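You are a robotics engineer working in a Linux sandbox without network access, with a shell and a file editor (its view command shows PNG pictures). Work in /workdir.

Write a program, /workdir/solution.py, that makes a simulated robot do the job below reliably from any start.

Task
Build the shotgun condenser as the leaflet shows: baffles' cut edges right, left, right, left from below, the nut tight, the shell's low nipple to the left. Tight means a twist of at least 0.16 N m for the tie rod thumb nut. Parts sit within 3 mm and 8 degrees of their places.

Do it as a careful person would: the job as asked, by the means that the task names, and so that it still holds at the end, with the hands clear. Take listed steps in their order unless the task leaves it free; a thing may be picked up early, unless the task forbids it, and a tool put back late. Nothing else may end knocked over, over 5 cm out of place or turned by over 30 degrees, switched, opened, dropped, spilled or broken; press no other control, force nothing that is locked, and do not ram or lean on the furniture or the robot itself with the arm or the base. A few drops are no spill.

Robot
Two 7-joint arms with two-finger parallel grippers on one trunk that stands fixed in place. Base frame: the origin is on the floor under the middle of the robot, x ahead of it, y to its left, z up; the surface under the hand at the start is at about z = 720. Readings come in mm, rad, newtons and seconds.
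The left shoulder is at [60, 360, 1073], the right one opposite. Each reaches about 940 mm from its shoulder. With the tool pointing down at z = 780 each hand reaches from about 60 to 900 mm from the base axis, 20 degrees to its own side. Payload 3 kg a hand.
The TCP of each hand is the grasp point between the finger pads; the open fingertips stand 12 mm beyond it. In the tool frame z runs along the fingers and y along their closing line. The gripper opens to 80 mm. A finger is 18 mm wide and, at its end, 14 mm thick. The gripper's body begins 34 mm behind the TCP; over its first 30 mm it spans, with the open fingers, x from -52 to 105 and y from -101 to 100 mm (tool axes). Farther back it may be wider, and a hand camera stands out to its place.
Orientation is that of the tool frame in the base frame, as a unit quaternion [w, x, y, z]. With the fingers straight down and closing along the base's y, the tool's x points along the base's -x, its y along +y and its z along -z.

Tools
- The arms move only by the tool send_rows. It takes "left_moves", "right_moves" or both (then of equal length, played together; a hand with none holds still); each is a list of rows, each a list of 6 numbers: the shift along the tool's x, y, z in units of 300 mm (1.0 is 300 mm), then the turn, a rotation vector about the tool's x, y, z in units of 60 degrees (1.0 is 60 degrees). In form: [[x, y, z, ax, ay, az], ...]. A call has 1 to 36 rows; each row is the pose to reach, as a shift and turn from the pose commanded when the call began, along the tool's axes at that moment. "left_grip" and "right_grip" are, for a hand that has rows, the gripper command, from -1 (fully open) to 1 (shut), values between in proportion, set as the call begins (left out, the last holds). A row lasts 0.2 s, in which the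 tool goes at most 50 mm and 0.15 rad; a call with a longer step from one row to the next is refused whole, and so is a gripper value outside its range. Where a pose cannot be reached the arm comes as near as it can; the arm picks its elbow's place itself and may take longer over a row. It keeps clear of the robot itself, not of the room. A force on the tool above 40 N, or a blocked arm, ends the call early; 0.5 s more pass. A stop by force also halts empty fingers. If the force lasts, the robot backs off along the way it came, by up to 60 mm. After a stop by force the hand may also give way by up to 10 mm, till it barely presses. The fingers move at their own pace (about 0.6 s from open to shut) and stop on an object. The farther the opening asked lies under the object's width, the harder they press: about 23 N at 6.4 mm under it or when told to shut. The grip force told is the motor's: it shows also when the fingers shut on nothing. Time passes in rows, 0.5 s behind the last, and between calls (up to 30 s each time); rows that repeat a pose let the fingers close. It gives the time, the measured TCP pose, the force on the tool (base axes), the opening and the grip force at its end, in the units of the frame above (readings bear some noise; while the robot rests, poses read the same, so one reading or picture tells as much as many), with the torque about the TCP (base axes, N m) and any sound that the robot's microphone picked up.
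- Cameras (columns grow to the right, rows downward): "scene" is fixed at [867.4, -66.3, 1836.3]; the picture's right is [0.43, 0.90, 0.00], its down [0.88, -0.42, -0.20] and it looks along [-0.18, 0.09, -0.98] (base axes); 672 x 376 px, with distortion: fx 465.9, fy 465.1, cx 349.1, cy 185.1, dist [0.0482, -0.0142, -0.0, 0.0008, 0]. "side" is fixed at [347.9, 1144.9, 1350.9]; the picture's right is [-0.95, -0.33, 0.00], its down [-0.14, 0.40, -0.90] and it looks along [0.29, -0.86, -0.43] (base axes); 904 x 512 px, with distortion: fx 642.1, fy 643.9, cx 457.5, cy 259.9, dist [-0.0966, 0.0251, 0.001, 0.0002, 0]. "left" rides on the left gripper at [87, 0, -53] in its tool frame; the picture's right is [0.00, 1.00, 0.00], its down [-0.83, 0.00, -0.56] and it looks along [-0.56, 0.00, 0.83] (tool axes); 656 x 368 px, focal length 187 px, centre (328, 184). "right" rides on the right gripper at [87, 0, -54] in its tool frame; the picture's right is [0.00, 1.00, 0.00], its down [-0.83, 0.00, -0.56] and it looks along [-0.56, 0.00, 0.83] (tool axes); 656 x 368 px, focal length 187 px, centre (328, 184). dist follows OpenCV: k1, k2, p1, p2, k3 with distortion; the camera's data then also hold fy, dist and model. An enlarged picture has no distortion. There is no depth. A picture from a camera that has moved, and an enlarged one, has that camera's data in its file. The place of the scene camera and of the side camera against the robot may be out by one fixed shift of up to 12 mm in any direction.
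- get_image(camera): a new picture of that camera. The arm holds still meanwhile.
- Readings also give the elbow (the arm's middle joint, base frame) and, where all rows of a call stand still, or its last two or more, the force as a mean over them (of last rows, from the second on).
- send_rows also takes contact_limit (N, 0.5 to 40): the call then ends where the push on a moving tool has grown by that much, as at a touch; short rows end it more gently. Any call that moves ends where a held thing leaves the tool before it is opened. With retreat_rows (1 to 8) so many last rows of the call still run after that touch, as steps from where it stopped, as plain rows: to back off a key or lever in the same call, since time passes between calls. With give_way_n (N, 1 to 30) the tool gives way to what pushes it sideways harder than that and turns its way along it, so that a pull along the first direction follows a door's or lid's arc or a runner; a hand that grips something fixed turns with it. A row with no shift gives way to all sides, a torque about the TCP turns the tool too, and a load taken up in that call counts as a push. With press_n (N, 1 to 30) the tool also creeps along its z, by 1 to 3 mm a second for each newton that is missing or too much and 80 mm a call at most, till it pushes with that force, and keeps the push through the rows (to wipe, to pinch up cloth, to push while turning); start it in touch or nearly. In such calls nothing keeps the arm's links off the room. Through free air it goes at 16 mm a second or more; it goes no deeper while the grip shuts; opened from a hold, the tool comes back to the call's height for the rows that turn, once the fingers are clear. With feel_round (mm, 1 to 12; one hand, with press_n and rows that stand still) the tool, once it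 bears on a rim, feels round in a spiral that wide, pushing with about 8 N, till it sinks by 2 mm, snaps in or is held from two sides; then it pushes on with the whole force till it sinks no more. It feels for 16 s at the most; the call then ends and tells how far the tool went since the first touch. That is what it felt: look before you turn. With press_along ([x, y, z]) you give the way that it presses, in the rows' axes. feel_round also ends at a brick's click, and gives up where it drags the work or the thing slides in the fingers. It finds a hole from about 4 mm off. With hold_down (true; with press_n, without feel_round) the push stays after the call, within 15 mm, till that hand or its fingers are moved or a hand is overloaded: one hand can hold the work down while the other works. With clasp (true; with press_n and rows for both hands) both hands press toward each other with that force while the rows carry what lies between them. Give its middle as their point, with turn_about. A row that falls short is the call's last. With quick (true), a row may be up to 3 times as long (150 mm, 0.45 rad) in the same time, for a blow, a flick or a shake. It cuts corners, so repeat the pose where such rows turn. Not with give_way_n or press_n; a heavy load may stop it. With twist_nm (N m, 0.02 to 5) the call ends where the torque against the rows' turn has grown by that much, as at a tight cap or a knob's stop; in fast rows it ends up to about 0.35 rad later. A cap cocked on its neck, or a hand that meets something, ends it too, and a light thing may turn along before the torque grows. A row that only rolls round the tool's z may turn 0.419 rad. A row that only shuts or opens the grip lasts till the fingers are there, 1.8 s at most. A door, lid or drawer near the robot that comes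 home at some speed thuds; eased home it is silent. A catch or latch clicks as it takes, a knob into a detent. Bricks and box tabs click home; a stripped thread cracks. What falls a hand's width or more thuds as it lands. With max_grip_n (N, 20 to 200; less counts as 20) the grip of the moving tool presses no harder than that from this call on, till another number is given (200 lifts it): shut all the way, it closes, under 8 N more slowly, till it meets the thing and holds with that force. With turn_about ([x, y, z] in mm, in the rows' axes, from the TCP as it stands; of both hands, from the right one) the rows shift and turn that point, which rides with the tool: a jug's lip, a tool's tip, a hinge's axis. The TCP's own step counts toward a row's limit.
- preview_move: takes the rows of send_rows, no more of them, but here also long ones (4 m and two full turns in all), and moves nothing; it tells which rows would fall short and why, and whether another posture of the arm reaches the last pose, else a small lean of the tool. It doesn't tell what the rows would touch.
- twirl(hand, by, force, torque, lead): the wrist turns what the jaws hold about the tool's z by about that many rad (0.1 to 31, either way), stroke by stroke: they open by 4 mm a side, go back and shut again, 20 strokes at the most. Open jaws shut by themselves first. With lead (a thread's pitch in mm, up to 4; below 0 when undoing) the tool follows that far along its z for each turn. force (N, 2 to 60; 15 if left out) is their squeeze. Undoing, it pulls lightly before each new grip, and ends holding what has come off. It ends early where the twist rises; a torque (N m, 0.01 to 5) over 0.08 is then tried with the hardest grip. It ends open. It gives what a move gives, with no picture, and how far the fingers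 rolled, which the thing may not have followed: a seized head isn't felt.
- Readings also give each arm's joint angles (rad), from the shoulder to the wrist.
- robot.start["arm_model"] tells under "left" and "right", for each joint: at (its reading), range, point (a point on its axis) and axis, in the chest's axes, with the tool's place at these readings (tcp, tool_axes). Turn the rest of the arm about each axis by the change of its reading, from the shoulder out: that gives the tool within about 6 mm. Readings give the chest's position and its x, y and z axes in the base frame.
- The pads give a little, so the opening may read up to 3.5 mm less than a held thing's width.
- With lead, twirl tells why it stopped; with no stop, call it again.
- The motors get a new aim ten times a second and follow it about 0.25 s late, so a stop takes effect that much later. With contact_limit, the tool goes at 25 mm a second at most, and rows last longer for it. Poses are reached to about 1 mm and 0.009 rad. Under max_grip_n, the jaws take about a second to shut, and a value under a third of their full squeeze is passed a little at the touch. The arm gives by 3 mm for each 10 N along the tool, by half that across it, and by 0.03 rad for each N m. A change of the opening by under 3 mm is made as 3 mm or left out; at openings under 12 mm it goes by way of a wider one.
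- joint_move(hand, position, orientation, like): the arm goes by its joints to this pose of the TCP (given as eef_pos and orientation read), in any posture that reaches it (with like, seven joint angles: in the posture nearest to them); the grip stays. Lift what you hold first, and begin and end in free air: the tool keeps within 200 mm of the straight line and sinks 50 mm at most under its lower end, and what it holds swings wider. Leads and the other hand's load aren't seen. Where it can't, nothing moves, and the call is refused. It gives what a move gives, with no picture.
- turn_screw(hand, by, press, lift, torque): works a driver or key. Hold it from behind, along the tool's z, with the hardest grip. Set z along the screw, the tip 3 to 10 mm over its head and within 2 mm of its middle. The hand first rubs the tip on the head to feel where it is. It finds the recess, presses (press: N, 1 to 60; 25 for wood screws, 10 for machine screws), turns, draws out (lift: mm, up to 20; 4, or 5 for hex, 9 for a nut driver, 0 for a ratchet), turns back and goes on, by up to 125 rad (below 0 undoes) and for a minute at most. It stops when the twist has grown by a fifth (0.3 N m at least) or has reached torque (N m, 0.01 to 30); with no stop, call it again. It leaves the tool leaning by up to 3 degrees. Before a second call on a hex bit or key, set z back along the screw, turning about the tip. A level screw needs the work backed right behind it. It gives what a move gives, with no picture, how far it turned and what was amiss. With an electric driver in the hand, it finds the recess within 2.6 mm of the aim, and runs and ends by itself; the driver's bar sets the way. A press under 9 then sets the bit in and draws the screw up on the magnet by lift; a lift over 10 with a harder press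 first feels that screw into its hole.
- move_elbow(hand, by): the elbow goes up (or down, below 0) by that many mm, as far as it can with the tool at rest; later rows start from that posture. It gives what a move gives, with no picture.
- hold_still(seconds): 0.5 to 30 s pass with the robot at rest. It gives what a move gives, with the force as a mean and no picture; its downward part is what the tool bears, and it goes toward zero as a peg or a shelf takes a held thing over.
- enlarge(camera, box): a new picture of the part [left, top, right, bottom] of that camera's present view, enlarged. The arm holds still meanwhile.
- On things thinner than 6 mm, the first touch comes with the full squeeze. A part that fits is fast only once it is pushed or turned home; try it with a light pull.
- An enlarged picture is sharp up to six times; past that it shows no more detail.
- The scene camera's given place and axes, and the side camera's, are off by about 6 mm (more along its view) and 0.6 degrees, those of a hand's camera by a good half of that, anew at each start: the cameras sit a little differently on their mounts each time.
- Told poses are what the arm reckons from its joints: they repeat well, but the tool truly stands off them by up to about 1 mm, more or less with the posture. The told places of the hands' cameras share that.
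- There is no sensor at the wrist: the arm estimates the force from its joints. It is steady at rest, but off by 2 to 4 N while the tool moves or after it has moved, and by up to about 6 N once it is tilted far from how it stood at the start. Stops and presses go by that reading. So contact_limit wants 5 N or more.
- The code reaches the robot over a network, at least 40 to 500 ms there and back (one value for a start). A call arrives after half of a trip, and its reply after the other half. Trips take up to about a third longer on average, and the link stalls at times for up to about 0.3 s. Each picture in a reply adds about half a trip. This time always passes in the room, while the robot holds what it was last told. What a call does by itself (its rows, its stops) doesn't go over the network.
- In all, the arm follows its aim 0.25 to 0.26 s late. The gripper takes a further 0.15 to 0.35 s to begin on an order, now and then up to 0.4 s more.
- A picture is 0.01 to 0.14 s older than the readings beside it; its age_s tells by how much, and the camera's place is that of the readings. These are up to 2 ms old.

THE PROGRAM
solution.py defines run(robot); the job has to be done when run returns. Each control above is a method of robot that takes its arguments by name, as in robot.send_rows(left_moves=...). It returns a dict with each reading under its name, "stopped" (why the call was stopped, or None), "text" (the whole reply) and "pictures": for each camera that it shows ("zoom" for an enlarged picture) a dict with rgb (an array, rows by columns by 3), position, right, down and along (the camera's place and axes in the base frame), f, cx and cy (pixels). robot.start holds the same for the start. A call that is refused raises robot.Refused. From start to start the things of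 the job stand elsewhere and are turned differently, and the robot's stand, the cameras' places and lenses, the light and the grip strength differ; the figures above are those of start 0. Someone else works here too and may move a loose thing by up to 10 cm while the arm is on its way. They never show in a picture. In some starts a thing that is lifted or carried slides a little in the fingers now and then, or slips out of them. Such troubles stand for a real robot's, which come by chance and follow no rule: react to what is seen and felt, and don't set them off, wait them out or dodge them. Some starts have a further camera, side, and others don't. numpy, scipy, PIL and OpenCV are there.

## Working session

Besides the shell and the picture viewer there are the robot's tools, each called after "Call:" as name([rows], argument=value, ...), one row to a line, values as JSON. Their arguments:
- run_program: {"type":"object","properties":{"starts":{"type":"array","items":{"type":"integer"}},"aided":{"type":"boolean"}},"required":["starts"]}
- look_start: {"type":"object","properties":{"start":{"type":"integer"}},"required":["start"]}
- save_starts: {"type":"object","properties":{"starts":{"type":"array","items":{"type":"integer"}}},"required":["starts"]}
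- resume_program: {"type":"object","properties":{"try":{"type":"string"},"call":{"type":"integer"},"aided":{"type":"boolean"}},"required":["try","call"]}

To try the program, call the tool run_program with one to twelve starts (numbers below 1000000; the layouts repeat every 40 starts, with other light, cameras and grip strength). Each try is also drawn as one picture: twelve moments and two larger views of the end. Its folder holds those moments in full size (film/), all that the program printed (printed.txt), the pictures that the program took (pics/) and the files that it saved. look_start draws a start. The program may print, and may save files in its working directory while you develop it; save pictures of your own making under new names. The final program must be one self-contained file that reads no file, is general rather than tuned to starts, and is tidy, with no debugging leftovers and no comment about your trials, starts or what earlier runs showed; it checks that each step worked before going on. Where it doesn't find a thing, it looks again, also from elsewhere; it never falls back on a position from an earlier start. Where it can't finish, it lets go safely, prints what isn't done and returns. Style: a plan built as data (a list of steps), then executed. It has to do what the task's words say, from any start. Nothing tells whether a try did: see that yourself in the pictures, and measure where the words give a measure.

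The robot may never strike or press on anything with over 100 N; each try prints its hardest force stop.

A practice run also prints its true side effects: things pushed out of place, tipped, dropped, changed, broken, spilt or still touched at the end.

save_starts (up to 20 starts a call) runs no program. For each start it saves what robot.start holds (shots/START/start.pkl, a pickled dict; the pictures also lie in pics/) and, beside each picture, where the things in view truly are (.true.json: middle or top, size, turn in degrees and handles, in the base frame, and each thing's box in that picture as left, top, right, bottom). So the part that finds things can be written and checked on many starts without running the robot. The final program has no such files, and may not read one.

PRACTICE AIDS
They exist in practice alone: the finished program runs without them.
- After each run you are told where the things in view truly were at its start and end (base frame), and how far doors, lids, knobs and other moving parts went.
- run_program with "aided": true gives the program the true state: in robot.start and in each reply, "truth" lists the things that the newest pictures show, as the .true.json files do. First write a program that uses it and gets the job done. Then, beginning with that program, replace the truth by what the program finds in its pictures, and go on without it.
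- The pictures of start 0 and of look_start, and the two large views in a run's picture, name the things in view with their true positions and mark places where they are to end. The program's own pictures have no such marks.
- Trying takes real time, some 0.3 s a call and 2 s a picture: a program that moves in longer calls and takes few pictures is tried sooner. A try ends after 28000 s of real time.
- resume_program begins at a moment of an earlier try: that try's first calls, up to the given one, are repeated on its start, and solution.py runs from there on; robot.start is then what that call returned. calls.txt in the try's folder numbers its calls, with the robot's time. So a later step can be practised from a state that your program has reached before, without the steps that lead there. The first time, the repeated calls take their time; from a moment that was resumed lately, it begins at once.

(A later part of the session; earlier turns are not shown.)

```bash
cd /workdir && cat src/35_finding.py src/40_hand.py
```

```text
# ---------------------------------------------------------------- finding parts

LEVELS = (TABLE_Z, 0.0, 6.0, PIN_SEAT_Z, PLATE_Z)


def shown_share(view, part, shape):
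    """The share of the part's outline, by its length in the picture, that nothing hides."""
    cell = 2 * view.pixels_per_mm(part.middle)
    shown, whole = (len(np.unique(view.outline(shape, part.pose, blocked)[1] // cell, axis=0))
                    for blocked in (True, False))
    return shown / whole


def warm_share(view, part):
    """The share of the part's picture that has the colour or the glare of brass and copper."""
    pixels = view.project(0.2 * part.middle + 0.8 * part.cloud)
    columns, rows = pixels[view.shows(pixels)].astype(int).T
    red, _, blue = view.image[rows, columns].T
    return ((red > 1.3 * blue) | (red > 248)).sum() / len(pixels)


def credit(view, part, shape):
    """A weight for a match, small where much of it is hidden or where a lying part has the wrong colour."""
    colour = min(1.0, 3 * warm_share(view, part)) if 45 < part.tilt < 135 else 1.0
    return colour * min(1.0, 2 * shown_share(view, part, shape))


def evidence(view, part, shape):
    return quality([view], shape, part.pose) * credit(view, part, shape)


def best_of(view, parts, shape):
    return max(((evidence(view, part, shape), part) for part in parts), key=lambda match: match[0])


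def borne(view, part):
    """The part, slid along the line of sight onto each top that can bear it."""
    sight = part.middle - view.eye
    for level in LEVELS:
        moved = Part(part.kind, shift(*sight * (level - part.cloud[:, 2].min()) / sight[2]) @ part.pose)
        gap = GROUND.solids.distance(moved.cloud)
        if gap > -4 and min(gap, GROUND.solids.distance(moved.pose[None, :3, 3])) < 1.5:
            yield moved


def spun(view, part, span=180):
    """The part, turned about its axis to where its side features match best."""
    if part.kind.plain is None:
        return part
    spins = [part.pose @ turn(Z, angle) for angle in range(-span, span, 4)]
    pose = search([view], part.kind.shape, spins, np.zeros((1, 3)), 1.2, most_points=999)[0][1]
    return Part(part.kind, refine([view], part.kind.shape, pose, (0, 0, 0, 0, 0, 5)))


def settled(view, rough):
    """The best fit near a rough pose, as (evidence, part): on a level top or else in any attitude."""
    kind, shape = rough.kind, rough.kind.plain or rough.kind.shape

    def fit(part, spread):
        return Part(kind, refine([view], shape, part.pose, spread, shift(*part.middle), 1.5 * kind.tolerance))

    def centred(part):
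        offsets = grid(kind.tolerance / 2, 3 * kind.tolerance, 3 * kind.tolerance)
        return Part(kind, search([view], shape, [part.pose], offsets, kind.tolerance / 2)[0][1])

    starts = list(borne(view, centred(rough))) or [rough]
    score, level = best_of(view, [fit(part, (3, 3, 0.3, 0, 0, 8)) for part in starts], shape)
    free = fit(fit(level, (3, 3, 3, 8, 8, 8)), (3, 3, 3, 8, 8, 8))
    free_score = evidence(view, free, shape)
    leaning = free_score > score + 0.15 and abs(GROUND.solids.distance(free.cloud)) < 2.5
    return (free_score, free) if leaning else (score, level)


def pieces(middle, half, largest):
    """The middles of equal pieces of an area, and their half size."""
    counts = np.ceil(np.divide(half, largest)).astype(int)
    size = np.divide(half, counts)
    return [middle + (2 * np.array(k) + 1) * size - half for k in np.ndindex(*counts)], size


def leads(view, kind, middle, half, tilts, level=0.0):
    """Matches of a kind of part in an area, as (evidence, part)."""
    shape = kind.plain or kind.shape
    places, size = pieces(middle, half, 50)
    poses = [shift(*place, level) @ rest for rest in kind.rests(tilts) for place in places]
    matches = search([view], shape, poses, grid(kind.tolerance, *size + kind.tolerance), kind.tolerance, count=4)
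    distinct = []
    for part in [Part(kind, pose) for score, pose in matches[:200] if score > 0.2]:
        if len(distinct) < 8 and all(np.linalg.norm(part.middle - other.middle) > 6 for other in distinct):
            distinct += [part] if credit(view, part, shape) > 0.75 else []
    return [settled(view, part) for part in distinct]


def identified(view, part):
    """The best fit where a part is thought to be, as (evidence, part); if that is poor, in each attitude."""
    kind = part.kind
    score, seen = settled(view, part)
    for tilt in kind.attitudes if score < 0.75 else ():
        for other in leads(view, kind, part.middle[:2], (10, 10), [tilt], part.cloud[:, 2].min()):
            if other[0] > score + 0.05:
                score, seen = other
    return score, spun(view, seen)


def in_fingers(view, part, tool):
    """The best fit of a held part, as (quality, part); it may have slid or tipped between the pads."""
    kind, shape = part.kind, part.kind.plain or part.kind.shape

    def weight(pose):
        """Small for a flat part seen edge on, which fits any straight line."""
        facing = abs(unit(view.eye - pose[:3, 3]) @ pose[:3, 2])
        return np.sqrt(min(1.0, facing / 0.3)) if kind.height < kind.width / 4 else 1.0

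    pivot = tool @ shift(z=4)
    tips = np.arange(-60, 60.1, np.clip(150 / kind.height, 1.5, 3))
    poses = [pivot @ turn(Y, tip) @ inverse(pivot) @ part.pose for tip in tips]
    matches = search([view], shape, poses, grid(1.0, 10, 0, 14) @ tool[:3, :3].T, 1.0, most_points=120)
    slid = sorted(matches, key=lambda match: -match[0] * weight(match[1]))[:3]
    kept, free = (0.5, 0.5, 0.5, 0.4, 0.4, 1.5), (4, 1, 4, 0.7, 8, 4)
    trials = [(1.0, part.pose, kept), (0.96, part.pose, free)] + [(0.87, pose, free) for _, pose in slid]
    fits = [(odds, refine([view], shape, pose, spread, pivot)) for odds, pose, spread in trials]
    note("fits", *[f"{quality([view], shape, f):.2f}{show(inverse(pivot) @ f @ inverse(part.pose) @ pivot)}" for _, f in fits[:3]])  #dev
    best = max(fits, key=lambda fit: fit[0] * quality([view], shape, fit[1]) * weight(fit[1]))[1]
    return quality([view], shape, best), Part(kind, best)


def bundle_twist(view, base):
    """How far the tubes' tops are turned about the rod, as (quality, angle)."""
    poses = [base @ shift(z=TUBE_TOP_Z) @ turn(Z, angle) for angle in np.arange(-18, 18.1, 1.5)]
    rough = search([view], TUBE_TOPS, poses, grid(0.5, 2.5, 2.5), 0.5, most_points=999)[0][1]
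    pose = refine([view], TUBE_TOPS, rough, (1, 1, 0.05, 0, 0, 2), reach=0.8)
    return quality([view], TUBE_TOPS, pose), rotation_of(inverse(base) @ pose)[2]
# ---------------------------------------------------------------- the hands

SHOULDERS = {"left": (60, 360, 1073), "right": (60, -360, 1073)}
EASIEST_YAW = {"left": -45, "right": 45}
WRIST_REACH, WRIST_BACK, WRIST_OFFSET, WRIST_YAW_RANGE = 719.0, 207.0, 88.0, 150.0
TABLE_HEIGHT, FULL_OPENING = 720.0, 80.0


class Mishap(Exception):
    """Something did not go as planned; the step is to be tried again."""


class Hand:
    """An arm with its gripper and camera. Its poses are given in the station's frame."""

    def __init__(self, robot, side):
        self.robot, self.side = robot, side
        self.mount, self.calibrated, self.unreached = np.eye(4), False, []
        self.set_station(shift(z=TABLE_HEIGHT - TABLE_Z))
        self.read(robot.start)
        self.aim = self.measured
        self.lens = robot.start["pictures"][side]
        self.camera_in_tool = inverse(self.measured) @ told_pose(self.lens)

    def read(self, reply):
        w, *xyz = reply[f"{self.side}_orientation"]
        self.measured = shift(*reply[f"{self.side}_eef_pos"])
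        self.measured[:3, :3] = Rotation.from_quat([*xyz, w]).as_matrix()
        self.gap = reply[f"{self.side}_finger_gap"]
        self.reply = reply

    def follow(self, reply, aim=None):
        """Takes in a reply; the aim is kept only where the arm has got there."""
        self.read(reply)
        arrived = aim is not None and not reply["stopped"] and np.less(apart(aim, self.measured), (1.8, 1.0)).all()
        self.aim = aim if arrived else self.measured

    @property
    def pose(self):
        return inverse(self.station) @ self.aim

    @property
    def fingers(self):
        return finger_shape(round(self.gap)).solids.at(self.pose)

    def set_station(self, station):
        self.station, self.shoulder = station, apply(inverse(station), SHOULDERS[self.side])

    def heading(self, position):
        return bearing(position - self.shoulder)

    def yaw_strain(self, pose):
        return wrap(tool_angles(pose)[0] - self.heading(pose[:3, 3]) - EASIEST_YAW[self.side])

    def coordinates(self, pose):
        """Position, yaw, pitch and roll, with the yaw counted within the wrist's range."""
        angles = tool_angles(pose)
        angles[0] = wrap(angles[0], self.heading(pose[:3, 3]) + EASIEST_YAW[self.side])
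        return np.r_[pose[:3, 3], angles]

    def reach_left(self, pose):
        """How much farther the arm could stretch at this pose."""
        flange = apply(pose, -WRIST_BACK * Z) - self.shoulder
        along = flange @ pose[:3, 2]
        return WRIST_REACH - np.hypot(along, np.linalg.norm(flange - along * pose[:3, 2]) - WRIST_OFFSET)

    def reaches(self, pose):
        return (self.reach_left(pose) > 3 and abs(self.yaw_strain(pose)) < WRIST_YAW_RANGE
                and not any(np.less(apart(pose, other), (150, 20)).all() for other in self.unreached))

    def path(self, poses, step, step_angle=7.3):
        """Poses in small steps from the present one through the given ones."""
        corners, steps = [self.coordinates(p) for p in (self.pose, *poses)], []
        for a, b in zip(corners, corners[1:]):
            count = max(np.linalg.norm(b[:3] - a[:3]) / step, np.linalg.norm(b[3:] - a[3:]) / step_angle)
            steps += list(np.linspace(a, b, int(count + 0.9999) + 1)[1:])
        return [shift(*c[:3]) @ tool_turn(*c[3:]) for c in steps or corners[-1:]]

    def rows(self, poses):
        changes = [inverse(self.pose) @ pose for pose in poses]
        return [np.r_[change[:3, 3] / 300, rotation_of(change) / 60].tolist() for change in changes]

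    def send(self, rows, opening=None, **options):
        if opening is not None:
            options[f"{self.side}_grip"] = 1 - 2 * min(opening, FULL_OPENING) / FULL_OPENING
        return self.robot.send_rows(**{f"{self.side}_moves": rows}, **options)

    def move(self, *poses, step=45.0, opening=None, feel=None):
        """Goes through the poses. With feel, a touch of that many N ends the move and is reported."""
        options = {} if feel is None else {"contact_limit": feel}
        while poses:
            steps = self.path(poses, step)
            rows = list(itertools.takewhile(lambda row: np.linalg.norm(row[3:]) < 2.6, self.rows(steps[:36])))
            goal, poses = steps[len(rows) - 1], steps[len(rows):]
            self.follow(self.send(rows, opening, **options), self.station @ goal)
            stopped = self.reply["stopped"]
            if stopped and (feel is None or "left the tool" in stopped):
                raise Mishap(stopped)
            if stopped:
                return True
            if np.greater(apart(self.pose, goal), (3, 2)).any(): note("SHORT", show(goal), show(self.pose), len(poses), self.reply[self.side + "_joint angles"])  #dev
            if np.greater(apart(self.pose, goal), (40, 20) if poses else (5, 3)).any():
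                self.unreached.append(goal)
                raise Mishap("the arm fell short")
        return False

    def grip(self, opening):
        """Opens or shuts the fingers; where a force cuts that short, the hand gives way and they go on."""
        for _ in range(3):
            self.follow(self.send([[0.0] * 6], opening), self.aim)
            if not self.reply["stopped"]:
                return

    def feel_in(self):
        """Feels round for the way down, with a part that bears on a rim."""
        down = -self.pose[2, :3]
        self.follow(self.send([[0.0] * 6] * 3, press_n=10, feel_round=3, press_along=down.tolist()))
        note("FEEL", [l for l in self.reply["text"].splitlines() if not l.startswith(("left", "right", "chest", "clock"))])  #dev

    def twirl(self, torque, pitch):
        """Turns a nut down its thread, stroke by stroke; tells whether the twist has risen."""
        self.follow(self.robot.twirl(hand=self.side, by=31, force=15, torque=torque, lead=pitch))
        note("twirl", show(self.pose), self.gap, told(self.reply))  #dev
        return bool(self.reply["stopped"])

    def roll(self, degrees, torque):
        """Turns the tool slowly about its own axis; tells whether it has met that much twist."""
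        before = self.pose  #dev
        poses = [self.pose @ turn(Z, angle) for angle in np.linspace(0, degrees, 31)[1:]]
        self.follow(self.send(self.rows(poses), twist_nm=torque))
        note("roll", torque, rotation_of(inverse(before) @ self.pose)[2], self.gap, self.reply[self.side + "_finger_force"], self.reply[self.side + "_moment"], self.reply["stopped"])  #dev
        return "torque" in (self.reply["stopped"] or "")

    def look(self, points, blockers, tiles=1):
        """A picture that just shows the points, pieced together from so many enlargements at the most."""
        size = np.array(self.lens["rgb"].shape[1::-1], float)
        local = apply(inverse(self.pose @ self.camera_in_tool @ self.mount), points)
        pixels = (self.lens["cx"], self.lens["cy"]) + self.lens["f"] * local[:, :2] / np.maximum(local[:, 2:], 20)
        low, high = np.clip([pixels.min(0) - 2, pixels.max(0) + 2], 0, size)
        tile = size * np.clip(max((high - low) / size / (1, tiles)), 1 / 6, 0.99)
        count = int(np.clip(np.ceil((high - low)[1] / tile[1] - 0.01), 1, size[1] // tile[1]))
        whole = tile * (1, count)
        corner = np.clip((low + high - whole) / 2, 0, size - whole)
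        boxes = [np.r_[corner + tile * (0, k), corner + tile * (1, k + 1)].tolist() for k in range(count)]
        pictures = [self.robot.enlarge(camera=self.side, box=box)["pictures"]["zoom"] for box in boxes]
        self.tiles = pictures  #dev
        picture = dict(pictures[-1], cy=pictures[0]["cy"], rgb=pieced([p["rgb"] for p in pictures]))
        self.aim = told_pose(picture) @ inverse(self.camera_in_tool)
        return View(picture, self.station, self.mount, blockers + self.fingers)
```

```bash
cd /workdir && cat src/50_holds.py src/60_bench.py
```

```text
# ---------------------------------------------------------------- choosing how to hold a part

END_PITCHES = (0, 8, 16, 26, 36, 45, 55, 62, 70)
SIDE_PITCHES = (45, 55, 64, 73, 82, 90, 98, 107, 116, 125, 135, 145)
# How far beside the pads' middle and beyond the TCP the part's axis may lie, with a cost for each.
BITES = [(1.5 * abs(side) + cost, side, bite) for side in (0, 3, -3, 5.5, -5.5)
         for bite, cost in ((4, 0), (7, 4), (9.5, 14))] + [(40, 0, 11.9)]
HEADROOM, RELEASE_GAP = 14.0, 6.0


@functools.lru_cache(maxsize=None)
def hand_shape(opening):
    return finger_shape(opening).joined(PALM)


@functools.lru_cache(maxsize=None)
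def hold_pose(height, pitch, side, bite):
    """The tool's pose when its pads take a part's axis at that height."""
    return shift(z=height) @ tool_turn(0, pitch) @ shift(-side, 0, -bite)


def lowest_point(tool):
    return apply(tool, hand_shape(40).cloud)[:, 2].min()


def overhead(tool, top, kind=None, hold=None):
    """The tool's pose raised till the hand and what it holds pass over the given top."""
    lowest = lowest_point(tool)
    if kind is not None:
        lowest = min(lowest, apply(tool @ inverse(hold), kind.shape.cloud)[:, 2].min())
    return raised(tool, max(0.0, top + HEADROOM - lowest))


def cheapest(options, work_out, bound=np.inf):
    """The best of (cost, option) pairs, where work_out gives an option's further cost and its result."""
    best = None
    for cost, option in sorted(options, key=lambda pair: pair[0]):
        if cost >= bound:
            break
        further, result = work_out(option)
        if cost + further < bound:
            bound, best = cost + further, result
    return (np.inf, None) if best is None else (bound, best)


def crowding(room, tool, opening):
    """A cost for how near the hand comes to other things on its way down to a pose."""
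    gap = 3.0
    if room.solids.distance(apply(tool, hand_shape(round(opening)).cloud[::7])) < 0.8:
        return np.inf
    for height in (0, 12, 40):
        gap = min(gap, room.clearance(hand_shape(round(opening)), raised(tool, height)))
        if gap < 0.8:
            return np.inf
    return 10 * (3 - gap)


def turning(hand, tool):
    return abs(wrap(tool_angles(tool)[0] - hand.heading(tool[:3, 3]))) / 25


@dataclass(eq=False)
class Drop:
    """A way of letting go of a part."""
    target: object
    hold: np.ndarray                # the hold for which it was chosen
    pose: np.ndarray                # the part's pose as it is let go
    rest: np.ndarray                # the pose in which it is then to stay
    run: float                      # how far above its release it may first meet something
    on_touch: bool                  # whether it is pushed down till it bears

    @property
    def tool(self):
        return self.pose @ self.hold

    def with_hold(self, hold):
        """The same for a hold that differs only by a turn about the part's axis."""
        change = self.hold @ inverse(hold)
        return replace(self, hold=hold, pose=self.pose @ change, rest=self.rest @ change)


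@dataclass(eq=False)
class Seat:
    """A part's place in the condenser; the heights are those of its underside."""
    pose: np.ndarray
    entry: float                    # where it first meets something
    releases: tuple                 # where it may be let go, the best first; from above its seat it slides down
    steepest: float = 50.0          # the most that the tool may be pitched
    yaws: tuple = tuple(range(0, 360, 15))
    over_tubes: bool = False
    final, lying, play = True, False, 1.0

    def drops(self, kind, hold):
        if angle_between(hold[:3, 2], -Z) > self.steepest:
            return
        spins = range(0, 360, kind.period) if kind.period else np.subtract(self.yaws, tool_angles(hold)[0])
        for rank, height in enumerate(self.releases):
            for rest in [self.pose @ turn(Z, spin) for spin in spins]:
                pose = raised(rest, height - rest[2, 3])
                yield 6 * rank, Drop(self, hold, pose, rest, self.entry - height, height <= rest[2, 3])

    def aftermath(self, hand, room, part):
        return 0.0


@dataclass(eq=False)
class Stand:
    """A place on the mat where a part can be stood up or laid down, to be taken anew."""
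    pose: np.ndarray
    lying: bool
    final, over_tubes, play = False, False, 2.5

    def drops(self, kind, hold):
        def tilted(angle):
            return resting(kind.shape, turn(Y, angle) @ turn(Z, -tool_angles(hold)[0]) @ shift(*-kind.middle))

        tilts = [side * tilt for tilt in kind.attitudes if 45 < tilt < 135 for side in (1, -1)] if self.lying else [0]
        for tilt, lean in itertools.product(tilts, sorted({kind.lean * share for share in (0, 0.5, -0.5, 1, -1)})):
            pose, rest = tilted(tilt + lean), tilted(tilt)
            if lowest_point(pose @ hold) > 0.8:
                cost = abs(lean) + angle_between((pose @ hold)[:3, 2], -Z) / 4
                for place in [self.pose @ turn(Z, yaw) for yaw in range(0, 360, 30)]:
                    yield cost, Drop(self, hold, place @ pose, place @ rest, 0.0, True)

    def aftermath(self, hand, room, part):
        """A cost for taking the part again from here, by its top."""
        if room.solids.distance(part.cloud + 6 * Z) < 5.5:
            return np.inf
        if not self.lying:
            return 0.0
        tool = shift(*apply(part.pose, part.kind.grips[0] * Z)) @ tool_turn(bearing(part.pose[:2, 2]), -45)
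        tool = raised(tool, max(0.0, 3 - lowest_point(tool)))
        return crowding(room, tool, part.kind.width + 12) + turning(hand, tool) if hand.reaches(tool) else np.inf


@dataclass(eq=False)
class Carry:
    hand: Hand
    part: Part
    hold: np.ndarray                # the tool's pose in the part's frame
    opening: float
    drop: Drop                      # None for a part that is only to be set aside
    twist: float = 0.0              # of the tubes that it is to go over
    mishaps: int = 0

    @property
    def pick(self):
        return self.part.pose @ self.hold


class Chooser:
    """Chooses holds with which a hand can take a part of one kind and bring it to one of the targets."""

    def __init__(self, hand, kind, targets, room, top):
        self.hand, self.kind, self.targets, self.top = hand, kind, targets, top
        self.rooms = {target: room.near(target.pose[:3, 3], 330) for target in targets}
        self.known_drops = {}

    def reaches(self, tool, hold):
        return self.hand.reaches(tool) and self.hand.reaches(overhead(tool, self.top, self.kind, hold))

    def drop(self, hold):
        """The best way of letting go with this hold, as (cost, drop)."""
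        def work_out(drop):
            if not self.reaches(drop.tool, hold):
                return np.inf, None
            room, eye = self.rooms[drop.target], (drop.tool @ self.hand.camera_in_tool)[:3, 3]
            cost = crowding(room, drop.tool, self.kind.width + RELEASE_GAP)
            if cost < np.inf:
                cost += drop.target.aftermath(self.hand, room, Part(self.kind, drop.rest))
                cost += 25 * room.solids.hide(apply(drop.pose, self.kind.shape.cloud[::3]), eye).mean()
            return cost, drop

        options = [(cost + turning(self.hand, drop.tool), drop)
                   for target in self.targets for cost, drop in target.drops(self.kind, hold)]
        return cheapest(options, work_out)

    def styles(self):
        """The holds about the part's x axis, with their costs: on its top, or for laying it down on its side."""
        lying = self.targets[0].lying
        heights, pitches = (self.kind.grips, SIDE_PITCHES) if lying else (self.kind.grips[:1], END_PITCHES)
        for height, pitch, (cost, side, bite) in itertools.product(heights, pitches, BITES):
            cost += abs(height - self.kind.height / 2) / 3 if lying else pitch
            for signed in {pitch, -pitch}:
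                yield cost, (height, signed, side, bite)

    def picks(self, part):
        """The holds that the hand can reach on the part as it lies, with their costs."""
        styles = list(self.styles())
        for pose in part.poses():
            level = bearing(pose[2, :2]) if np.hypot(*pose[2, :2]) > 0.1 and self.kind is not BAFFLE else 0.0
            for spin in np.add(self.kind.spins, level):
                spun_pose = pose @ turn(Z, spin)
                for cost, style in styles if abs(spun_pose[2, 1]) < 0.3 else ():
                    tool = spun_pose @ hold_pose(*style)
                    if tool[2, 2] < -0.6 and self.hand.reaches(tool):
                        lean = angle_between(tool[:3, 2], -Z) / 4 + 30 * abs(spun_pose[2, 1])
                        yield cost + lean + turning(self.hand, tool), (pose, spin, style)

    def carry(self, part, room, bound=np.inf):
        """The best way of taking the part from among the room's other things, as (cost, carry)."""
        kind, room = self.kind, room.near(part.middle, 330)

        def work_out(option):
            pose, spin, style = option
            hold = turn(Z, spin) @ hold_pose(*style)
            key = style, round(spin % kind.period, 1) if kind.period else 0
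            if self.known_drops.get(key, (0,))[0] == np.inf or not self.reaches(pose @ hold, hold):
                return np.inf, None
            gaps = [(0, kind.width + 12), (6, kind.width + 6)]
            cost, opening = cheapest(gaps, lambda gap: (crowding(room, pose @ hold, gap), gap))
            if opening is None or kind.shape.clearance(hand_shape(round(kind.width + 8)), hold) < 0:
                return np.inf, None
            if key not in self.known_drops:
                self.known_drops[key] = self.drop(hold)
            drop_cost, drop = self.known_drops[key]
            return cost + drop_cost, drop and Carry(self.hand, Part(kind, pose), hold, opening, drop.with_hold(hold))

        return cheapest(self.picks(part), work_out, bound)

    def grab(self, part, room, bound=np.inf):
        """The best rough hold across a part, just to set it aside, as (cost, carry)."""
        room, cloud = room.near(part.middle, 330), part.cloud
        deepest = max(cloud[:, 2].min() + 1, part.middle[2] - 12)

        def work_out(option):
            yaw, pitch, lift, margin = option
            tool = shift(*part.middle) @ tool_turn(yaw, pitch)
            across = apply(inverse(tool), cloud)[:, 1]
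            tool = tool @ shift(y=(across.min() + across.max()) / 2)
            tool = raised(tool, deepest + lift - apply(tool, finger_shape(40).cloud)[:, 2].min())
            hold, opening = inverse(part.pose) @ tool, np.ptp(across) + margin
            if opening > FULL_OPENING or not self.reaches(tool, hold) or part.kind.shape.clearance(PALM, hold) < 0:
                return np.inf, None
            cost = crowding(room, tool, opening) + turning(self.hand, tool) + np.ptp(across) / 4
            return cost, Carry(self.hand, Part(part.kind, part.pose), hold, opening, None)

        options = itertools.product(range(0, 360, 15), (0, 16, -16, 36, -36), (0, 2, 5, 9), (12, 6))
        return cheapest([(abs(o[1]) + 14 * o[2] - o[3], o) for o in options], work_out, bound)
# ---------------------------------------------------------------- the bench: looking and moving about

OTHER_SIDE = {"left": "right", "right": "left"}
PARKING = {"left": (380, 450, 1050), "right": (380, -450, 1050)}
FIRST_LOOKOUTS = [(560, -150, 1060), (480, 50, 1060), (660, -300, 1060)]
AREAS = {"left": ((-25, 215), (175, 300)), "right": ((45, -275), (255, 215))}
OUTSKIRTS = [((-60, 0), (180, 150)), ((240, 0), (130, 150)), ((0, 520), (240, 130)), ((45, -560), (280, 130))]
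VANTAGES = [(0, 0, 300), (30, 240, 260), (-40, -240, 260)]
SURE = 0.6


def corners(middle, half, heights=(TABLE_Z, 30)):
    return np.array(list(itertools.product(*zip(np.subtract(middle, half), np.add(middle, half)), heights)), float)


def around(points, margin):
    return np.concatenate([points + margin * way for way in (X, Y, Z, -X, -Y, -Z)])


class Bench:
    """What is known of the parts, and the hand that is at work."""

    def __init__(self, robot):
        self.robot = robot
        self.hands = {side: Hand(robot, side) for side in SHOULDERS}
        self.hand = None
        self.loose, self.built = [], []
        self.carry = None           # the part in the fingers
        self.released = None        # a part let go over its seat, and not yet seen there
        self.lost_at = {}           # for each kind, where a part of it went missing
        self.snags = Shape()        # unseen things that the fingers have met
        self.ghosts = []            # parts that were seen, but then were not there

    @property
    def top(self):
        return max([ROD_TIP_Z] + [part.cloud[:, 2].max() for part in self.built])

    def room(self, without=None):
        return with_parts(GROUND, [part for part in self.loose + self.built if part is not without])

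    def known(self, kind):
        return [part for part in self.loose if part.kind is kind]

    def look(self, points, without=None, tiles=1):
        return self.hand.look(points, self.room(without).solids, tiles)

    def overhead(self, tool):
        load = (self.carry.part.kind, self.carry.hold) if self.carry else ()
        return overhead(tool, self.top, *load)

    def ascent(self):
        """Poses that take the hand straight up, gently at first, till it passes over everything."""
        start = self.hand.pose
        end = self.overhead(start)
        return [raised(start, h) for h in (2, 5, 10, 18, 30) if start[2, 3] + h < end[2, 3]] + [end]

    def travel(self, pose, opening=None):
        """Goes up, over everything, and straight down to the pose."""
        hand = self.hand
        if np.linalg.norm((pose - hand.pose)[:2, 3]) < 25 and apart(hand.pose, pose)[1] < 10:
            return hand.move(pose, opening=opening)
        ascent, arrival = self.ascent(), self.overhead(pose)
        halfway = (hand.coordinates(ascent[-1]) + hand.coordinates(arrival)) / 2
        halfway = self.overhead(shift(*halfway[:3]) @ tool_turn(*halfway[3:]))
        return hand.move(*ascent, halfway, arrival, pose, opening=opening)

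    def within_reach(self, pose):
        """The pose, drawn toward the shoulder as far as it has to be."""
        inward = unit((self.hand.shoulder - pose[:3, 3]) * (1, 1, 0))
        while self.hand.reach_left(pose) < 10:
            pose = shift(*10 * inward) @ pose
        return pose

    def park(self):
        self.travel(inverse(self.hand.station) @ shift(*PARKING[self.hand.side]) @ DOWN, FULL_OPENING)

    def use(self, side):
        """Makes this the hand at work, with the other one out of the way."""
        if self.hand is not self.hands[side]:
            self.hand = self.hands[OTHER_SIDE[side]]
            self.park()
            self.hand = self.hands[side]
        if not self.hand.calibrated:
            self.calibrate()

    def find_base(self):
        """Finds the base roughly, and sets the station's frame there."""
        hand = self.hand
        for lookout in FIRST_LOOKOUTS:
            self.travel(inverse(hand.station) @ shift(*lookout) @ DOWN, FULL_OPENING)
            middle = hand.pose[:2, 3] + (120, 90)
            view = hand.look(corners(middle, (260, 260)), Solids([]))
            poses = [shift(*middle + step) for step in itertools.product((-120, 0, 120), repeat=2)]
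            score, pose = search([view], BASE, poses, grid(2.5, 60, 60), 2.5, most_points=120)[0]
            note("base", score, show(hand.station @ pose))  #dev
            if score > 0.5:
                return hand.set_station(hand.station @ pose)
        raise Mishap("the base is not to be seen")

    def calibrate(self):
        """Looks at the base from several sides, to learn where it is and how the camera sits."""
        hand, other = self.hand, self.hands[OTHER_SIDE[self.hand.side]]
        if not other.calibrated:
            self.find_base()
        heading, views = hand.heading(np.zeros(3)), []
        for yaw, pitch, back in ((65, 0, 60), (0, -30, 130), (-65, 0, 60), (0, 25, 50)):
            position = apply(turn(Z, heading), (-back - abs(yaw) / 5, -yaw / 2.5, 200))
            self.travel(self.within_reach(shift(*position) @ tool_turn(heading + yaw, pitch)), FULL_OPENING)
            views.append(hand.look(corners((0, 0), (65, 95)), with_parts(Shape(), self.built).solids))
        pose, mount = calibrate(views, np.eye(4))
        note("calibrated", hand.side, show(hand.station @ pose), show(mount), quality(views, BASE, pose))  #dev
        if quality(views, BASE, pose) < 0.5:
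            raise Mishap("the pictures of the base do not agree")
        hand.set_station(hand.station @ pose)
        hand.mount, hand.calibrated = mount, True
        if not other.calibrated:
            other.set_station(hand.station)

    def confirm(self, part):
        """Looks closely at a part that is thought to lie somewhere; corrects its pose if it is there."""
        view = self.look(around(part.cloud, 12), without=part)
        score, seen = identified(view, part)
        note("confirm", part.kind.name, score, show(part.pose), "->", show(seen.pose))  #dev
        if score < SURE:
            return False
        part.pose = seen.pose
        return True

    def forget(self, part):
        """Notes that a part is not where it was thought to be."""
        self.loose.remove(part)
        self.ghosts.append(part)
        self.lost_at[part.kind] = part.middle

    def is_new(self, part):
        """Whether a sighting is neither of a known thing nor one that has misled twice."""
        misled = sum(ghost.kind is part.kind and np.linalg.norm(ghost.middle - part.middle) < 5
                     and abs(ghost.tilt - part.tilt) < 30 for ghost in self.ghosts)
        return misled < 2 and with_parts(BASE, self.loose + self.built).solids.distance(part.middle[None]) > 0.5

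    def scan(self, kind, wanted, area, vantage):
        """Looks over an area, from a vantage, till the wanted number of parts of a kind is known."""
        middle, half = np.array(area, float)
        if self.hand is None or abs(middle[1]) > 150:
            self.use("left" if middle[1] > 0 else "right")
        self.travel(self.within_reach(shift(middle[0] - half[0] + 150, middle[1]) @ shift(*vantage) @ DOWN),
                    FULL_OPENING)
        for home in kind.homes:
            part = Part(kind, home)
            if (abs(part.middle[:2] - middle) < half).all() and self.is_new(part) and self.confirm(part):
                self.loose.append(part)
        if len(self.known(kind)) >= wanted:
            return
        cells, size = pieces(middle, half, np.multiply(kind.tolerance, (75, 125)))
        views = [self.look(corners(cell, size + 5 + kind.height / 3)) for cell in cells]
        for tilts in (list(kind.attitudes)[:1], list(kind.attitudes)[1:]):
            found = []
            for view, cell in zip(views, cells):
                view.blockers += with_parts(Shape(), self.known(kind)).solids
                found += leads(view, kind, cell, size, tilts)
            found = [match for match in sorted(found, key=lambda match: -match[0]) if match[0] > 0.4]
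            note("leads", kind.name, tilts, [(round(a, 2), p.middle.round().astype(int).tolist()) for a, p in found[:8]])  #dev
            for _, part in found[:wanted + 3]:
                if self.is_new(part) and self.confirm(part) and self.is_new(part):
                    self.loose.append(part)
                    if len(self.known(kind)) >= wanted:
                        return

    def find(self, kind, wanted, side):
        """Looks for parts of a kind from more and more places; the later ones only if none is known."""
        places = [(AREAS[side], vantage) for vantage in VANTAGES]
        if kind in self.lost_at:
            area = self.lost_at.pop(kind)[:2], (150, 150)
            near = [(area, vantage) for vantage in VANTAGES]
            places = near[:2] + places[:1] + near[2:] + places[1:]
        places += [(area, vantage) for vantage in VANTAGES for area in OUTSKIRTS + [AREAS[OTHER_SIDE[side]]]]
        for k, (area, vantage) in enumerate(places):
            if len(self.known(kind)) >= (wanted if k < 3 else 1):
                return
            self.scan(kind, wanted, area, vantage)
        if not self.known(kind):
            self.ghosts = []
            raise Mishap(f"no {kind.name} is to be seen")
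```

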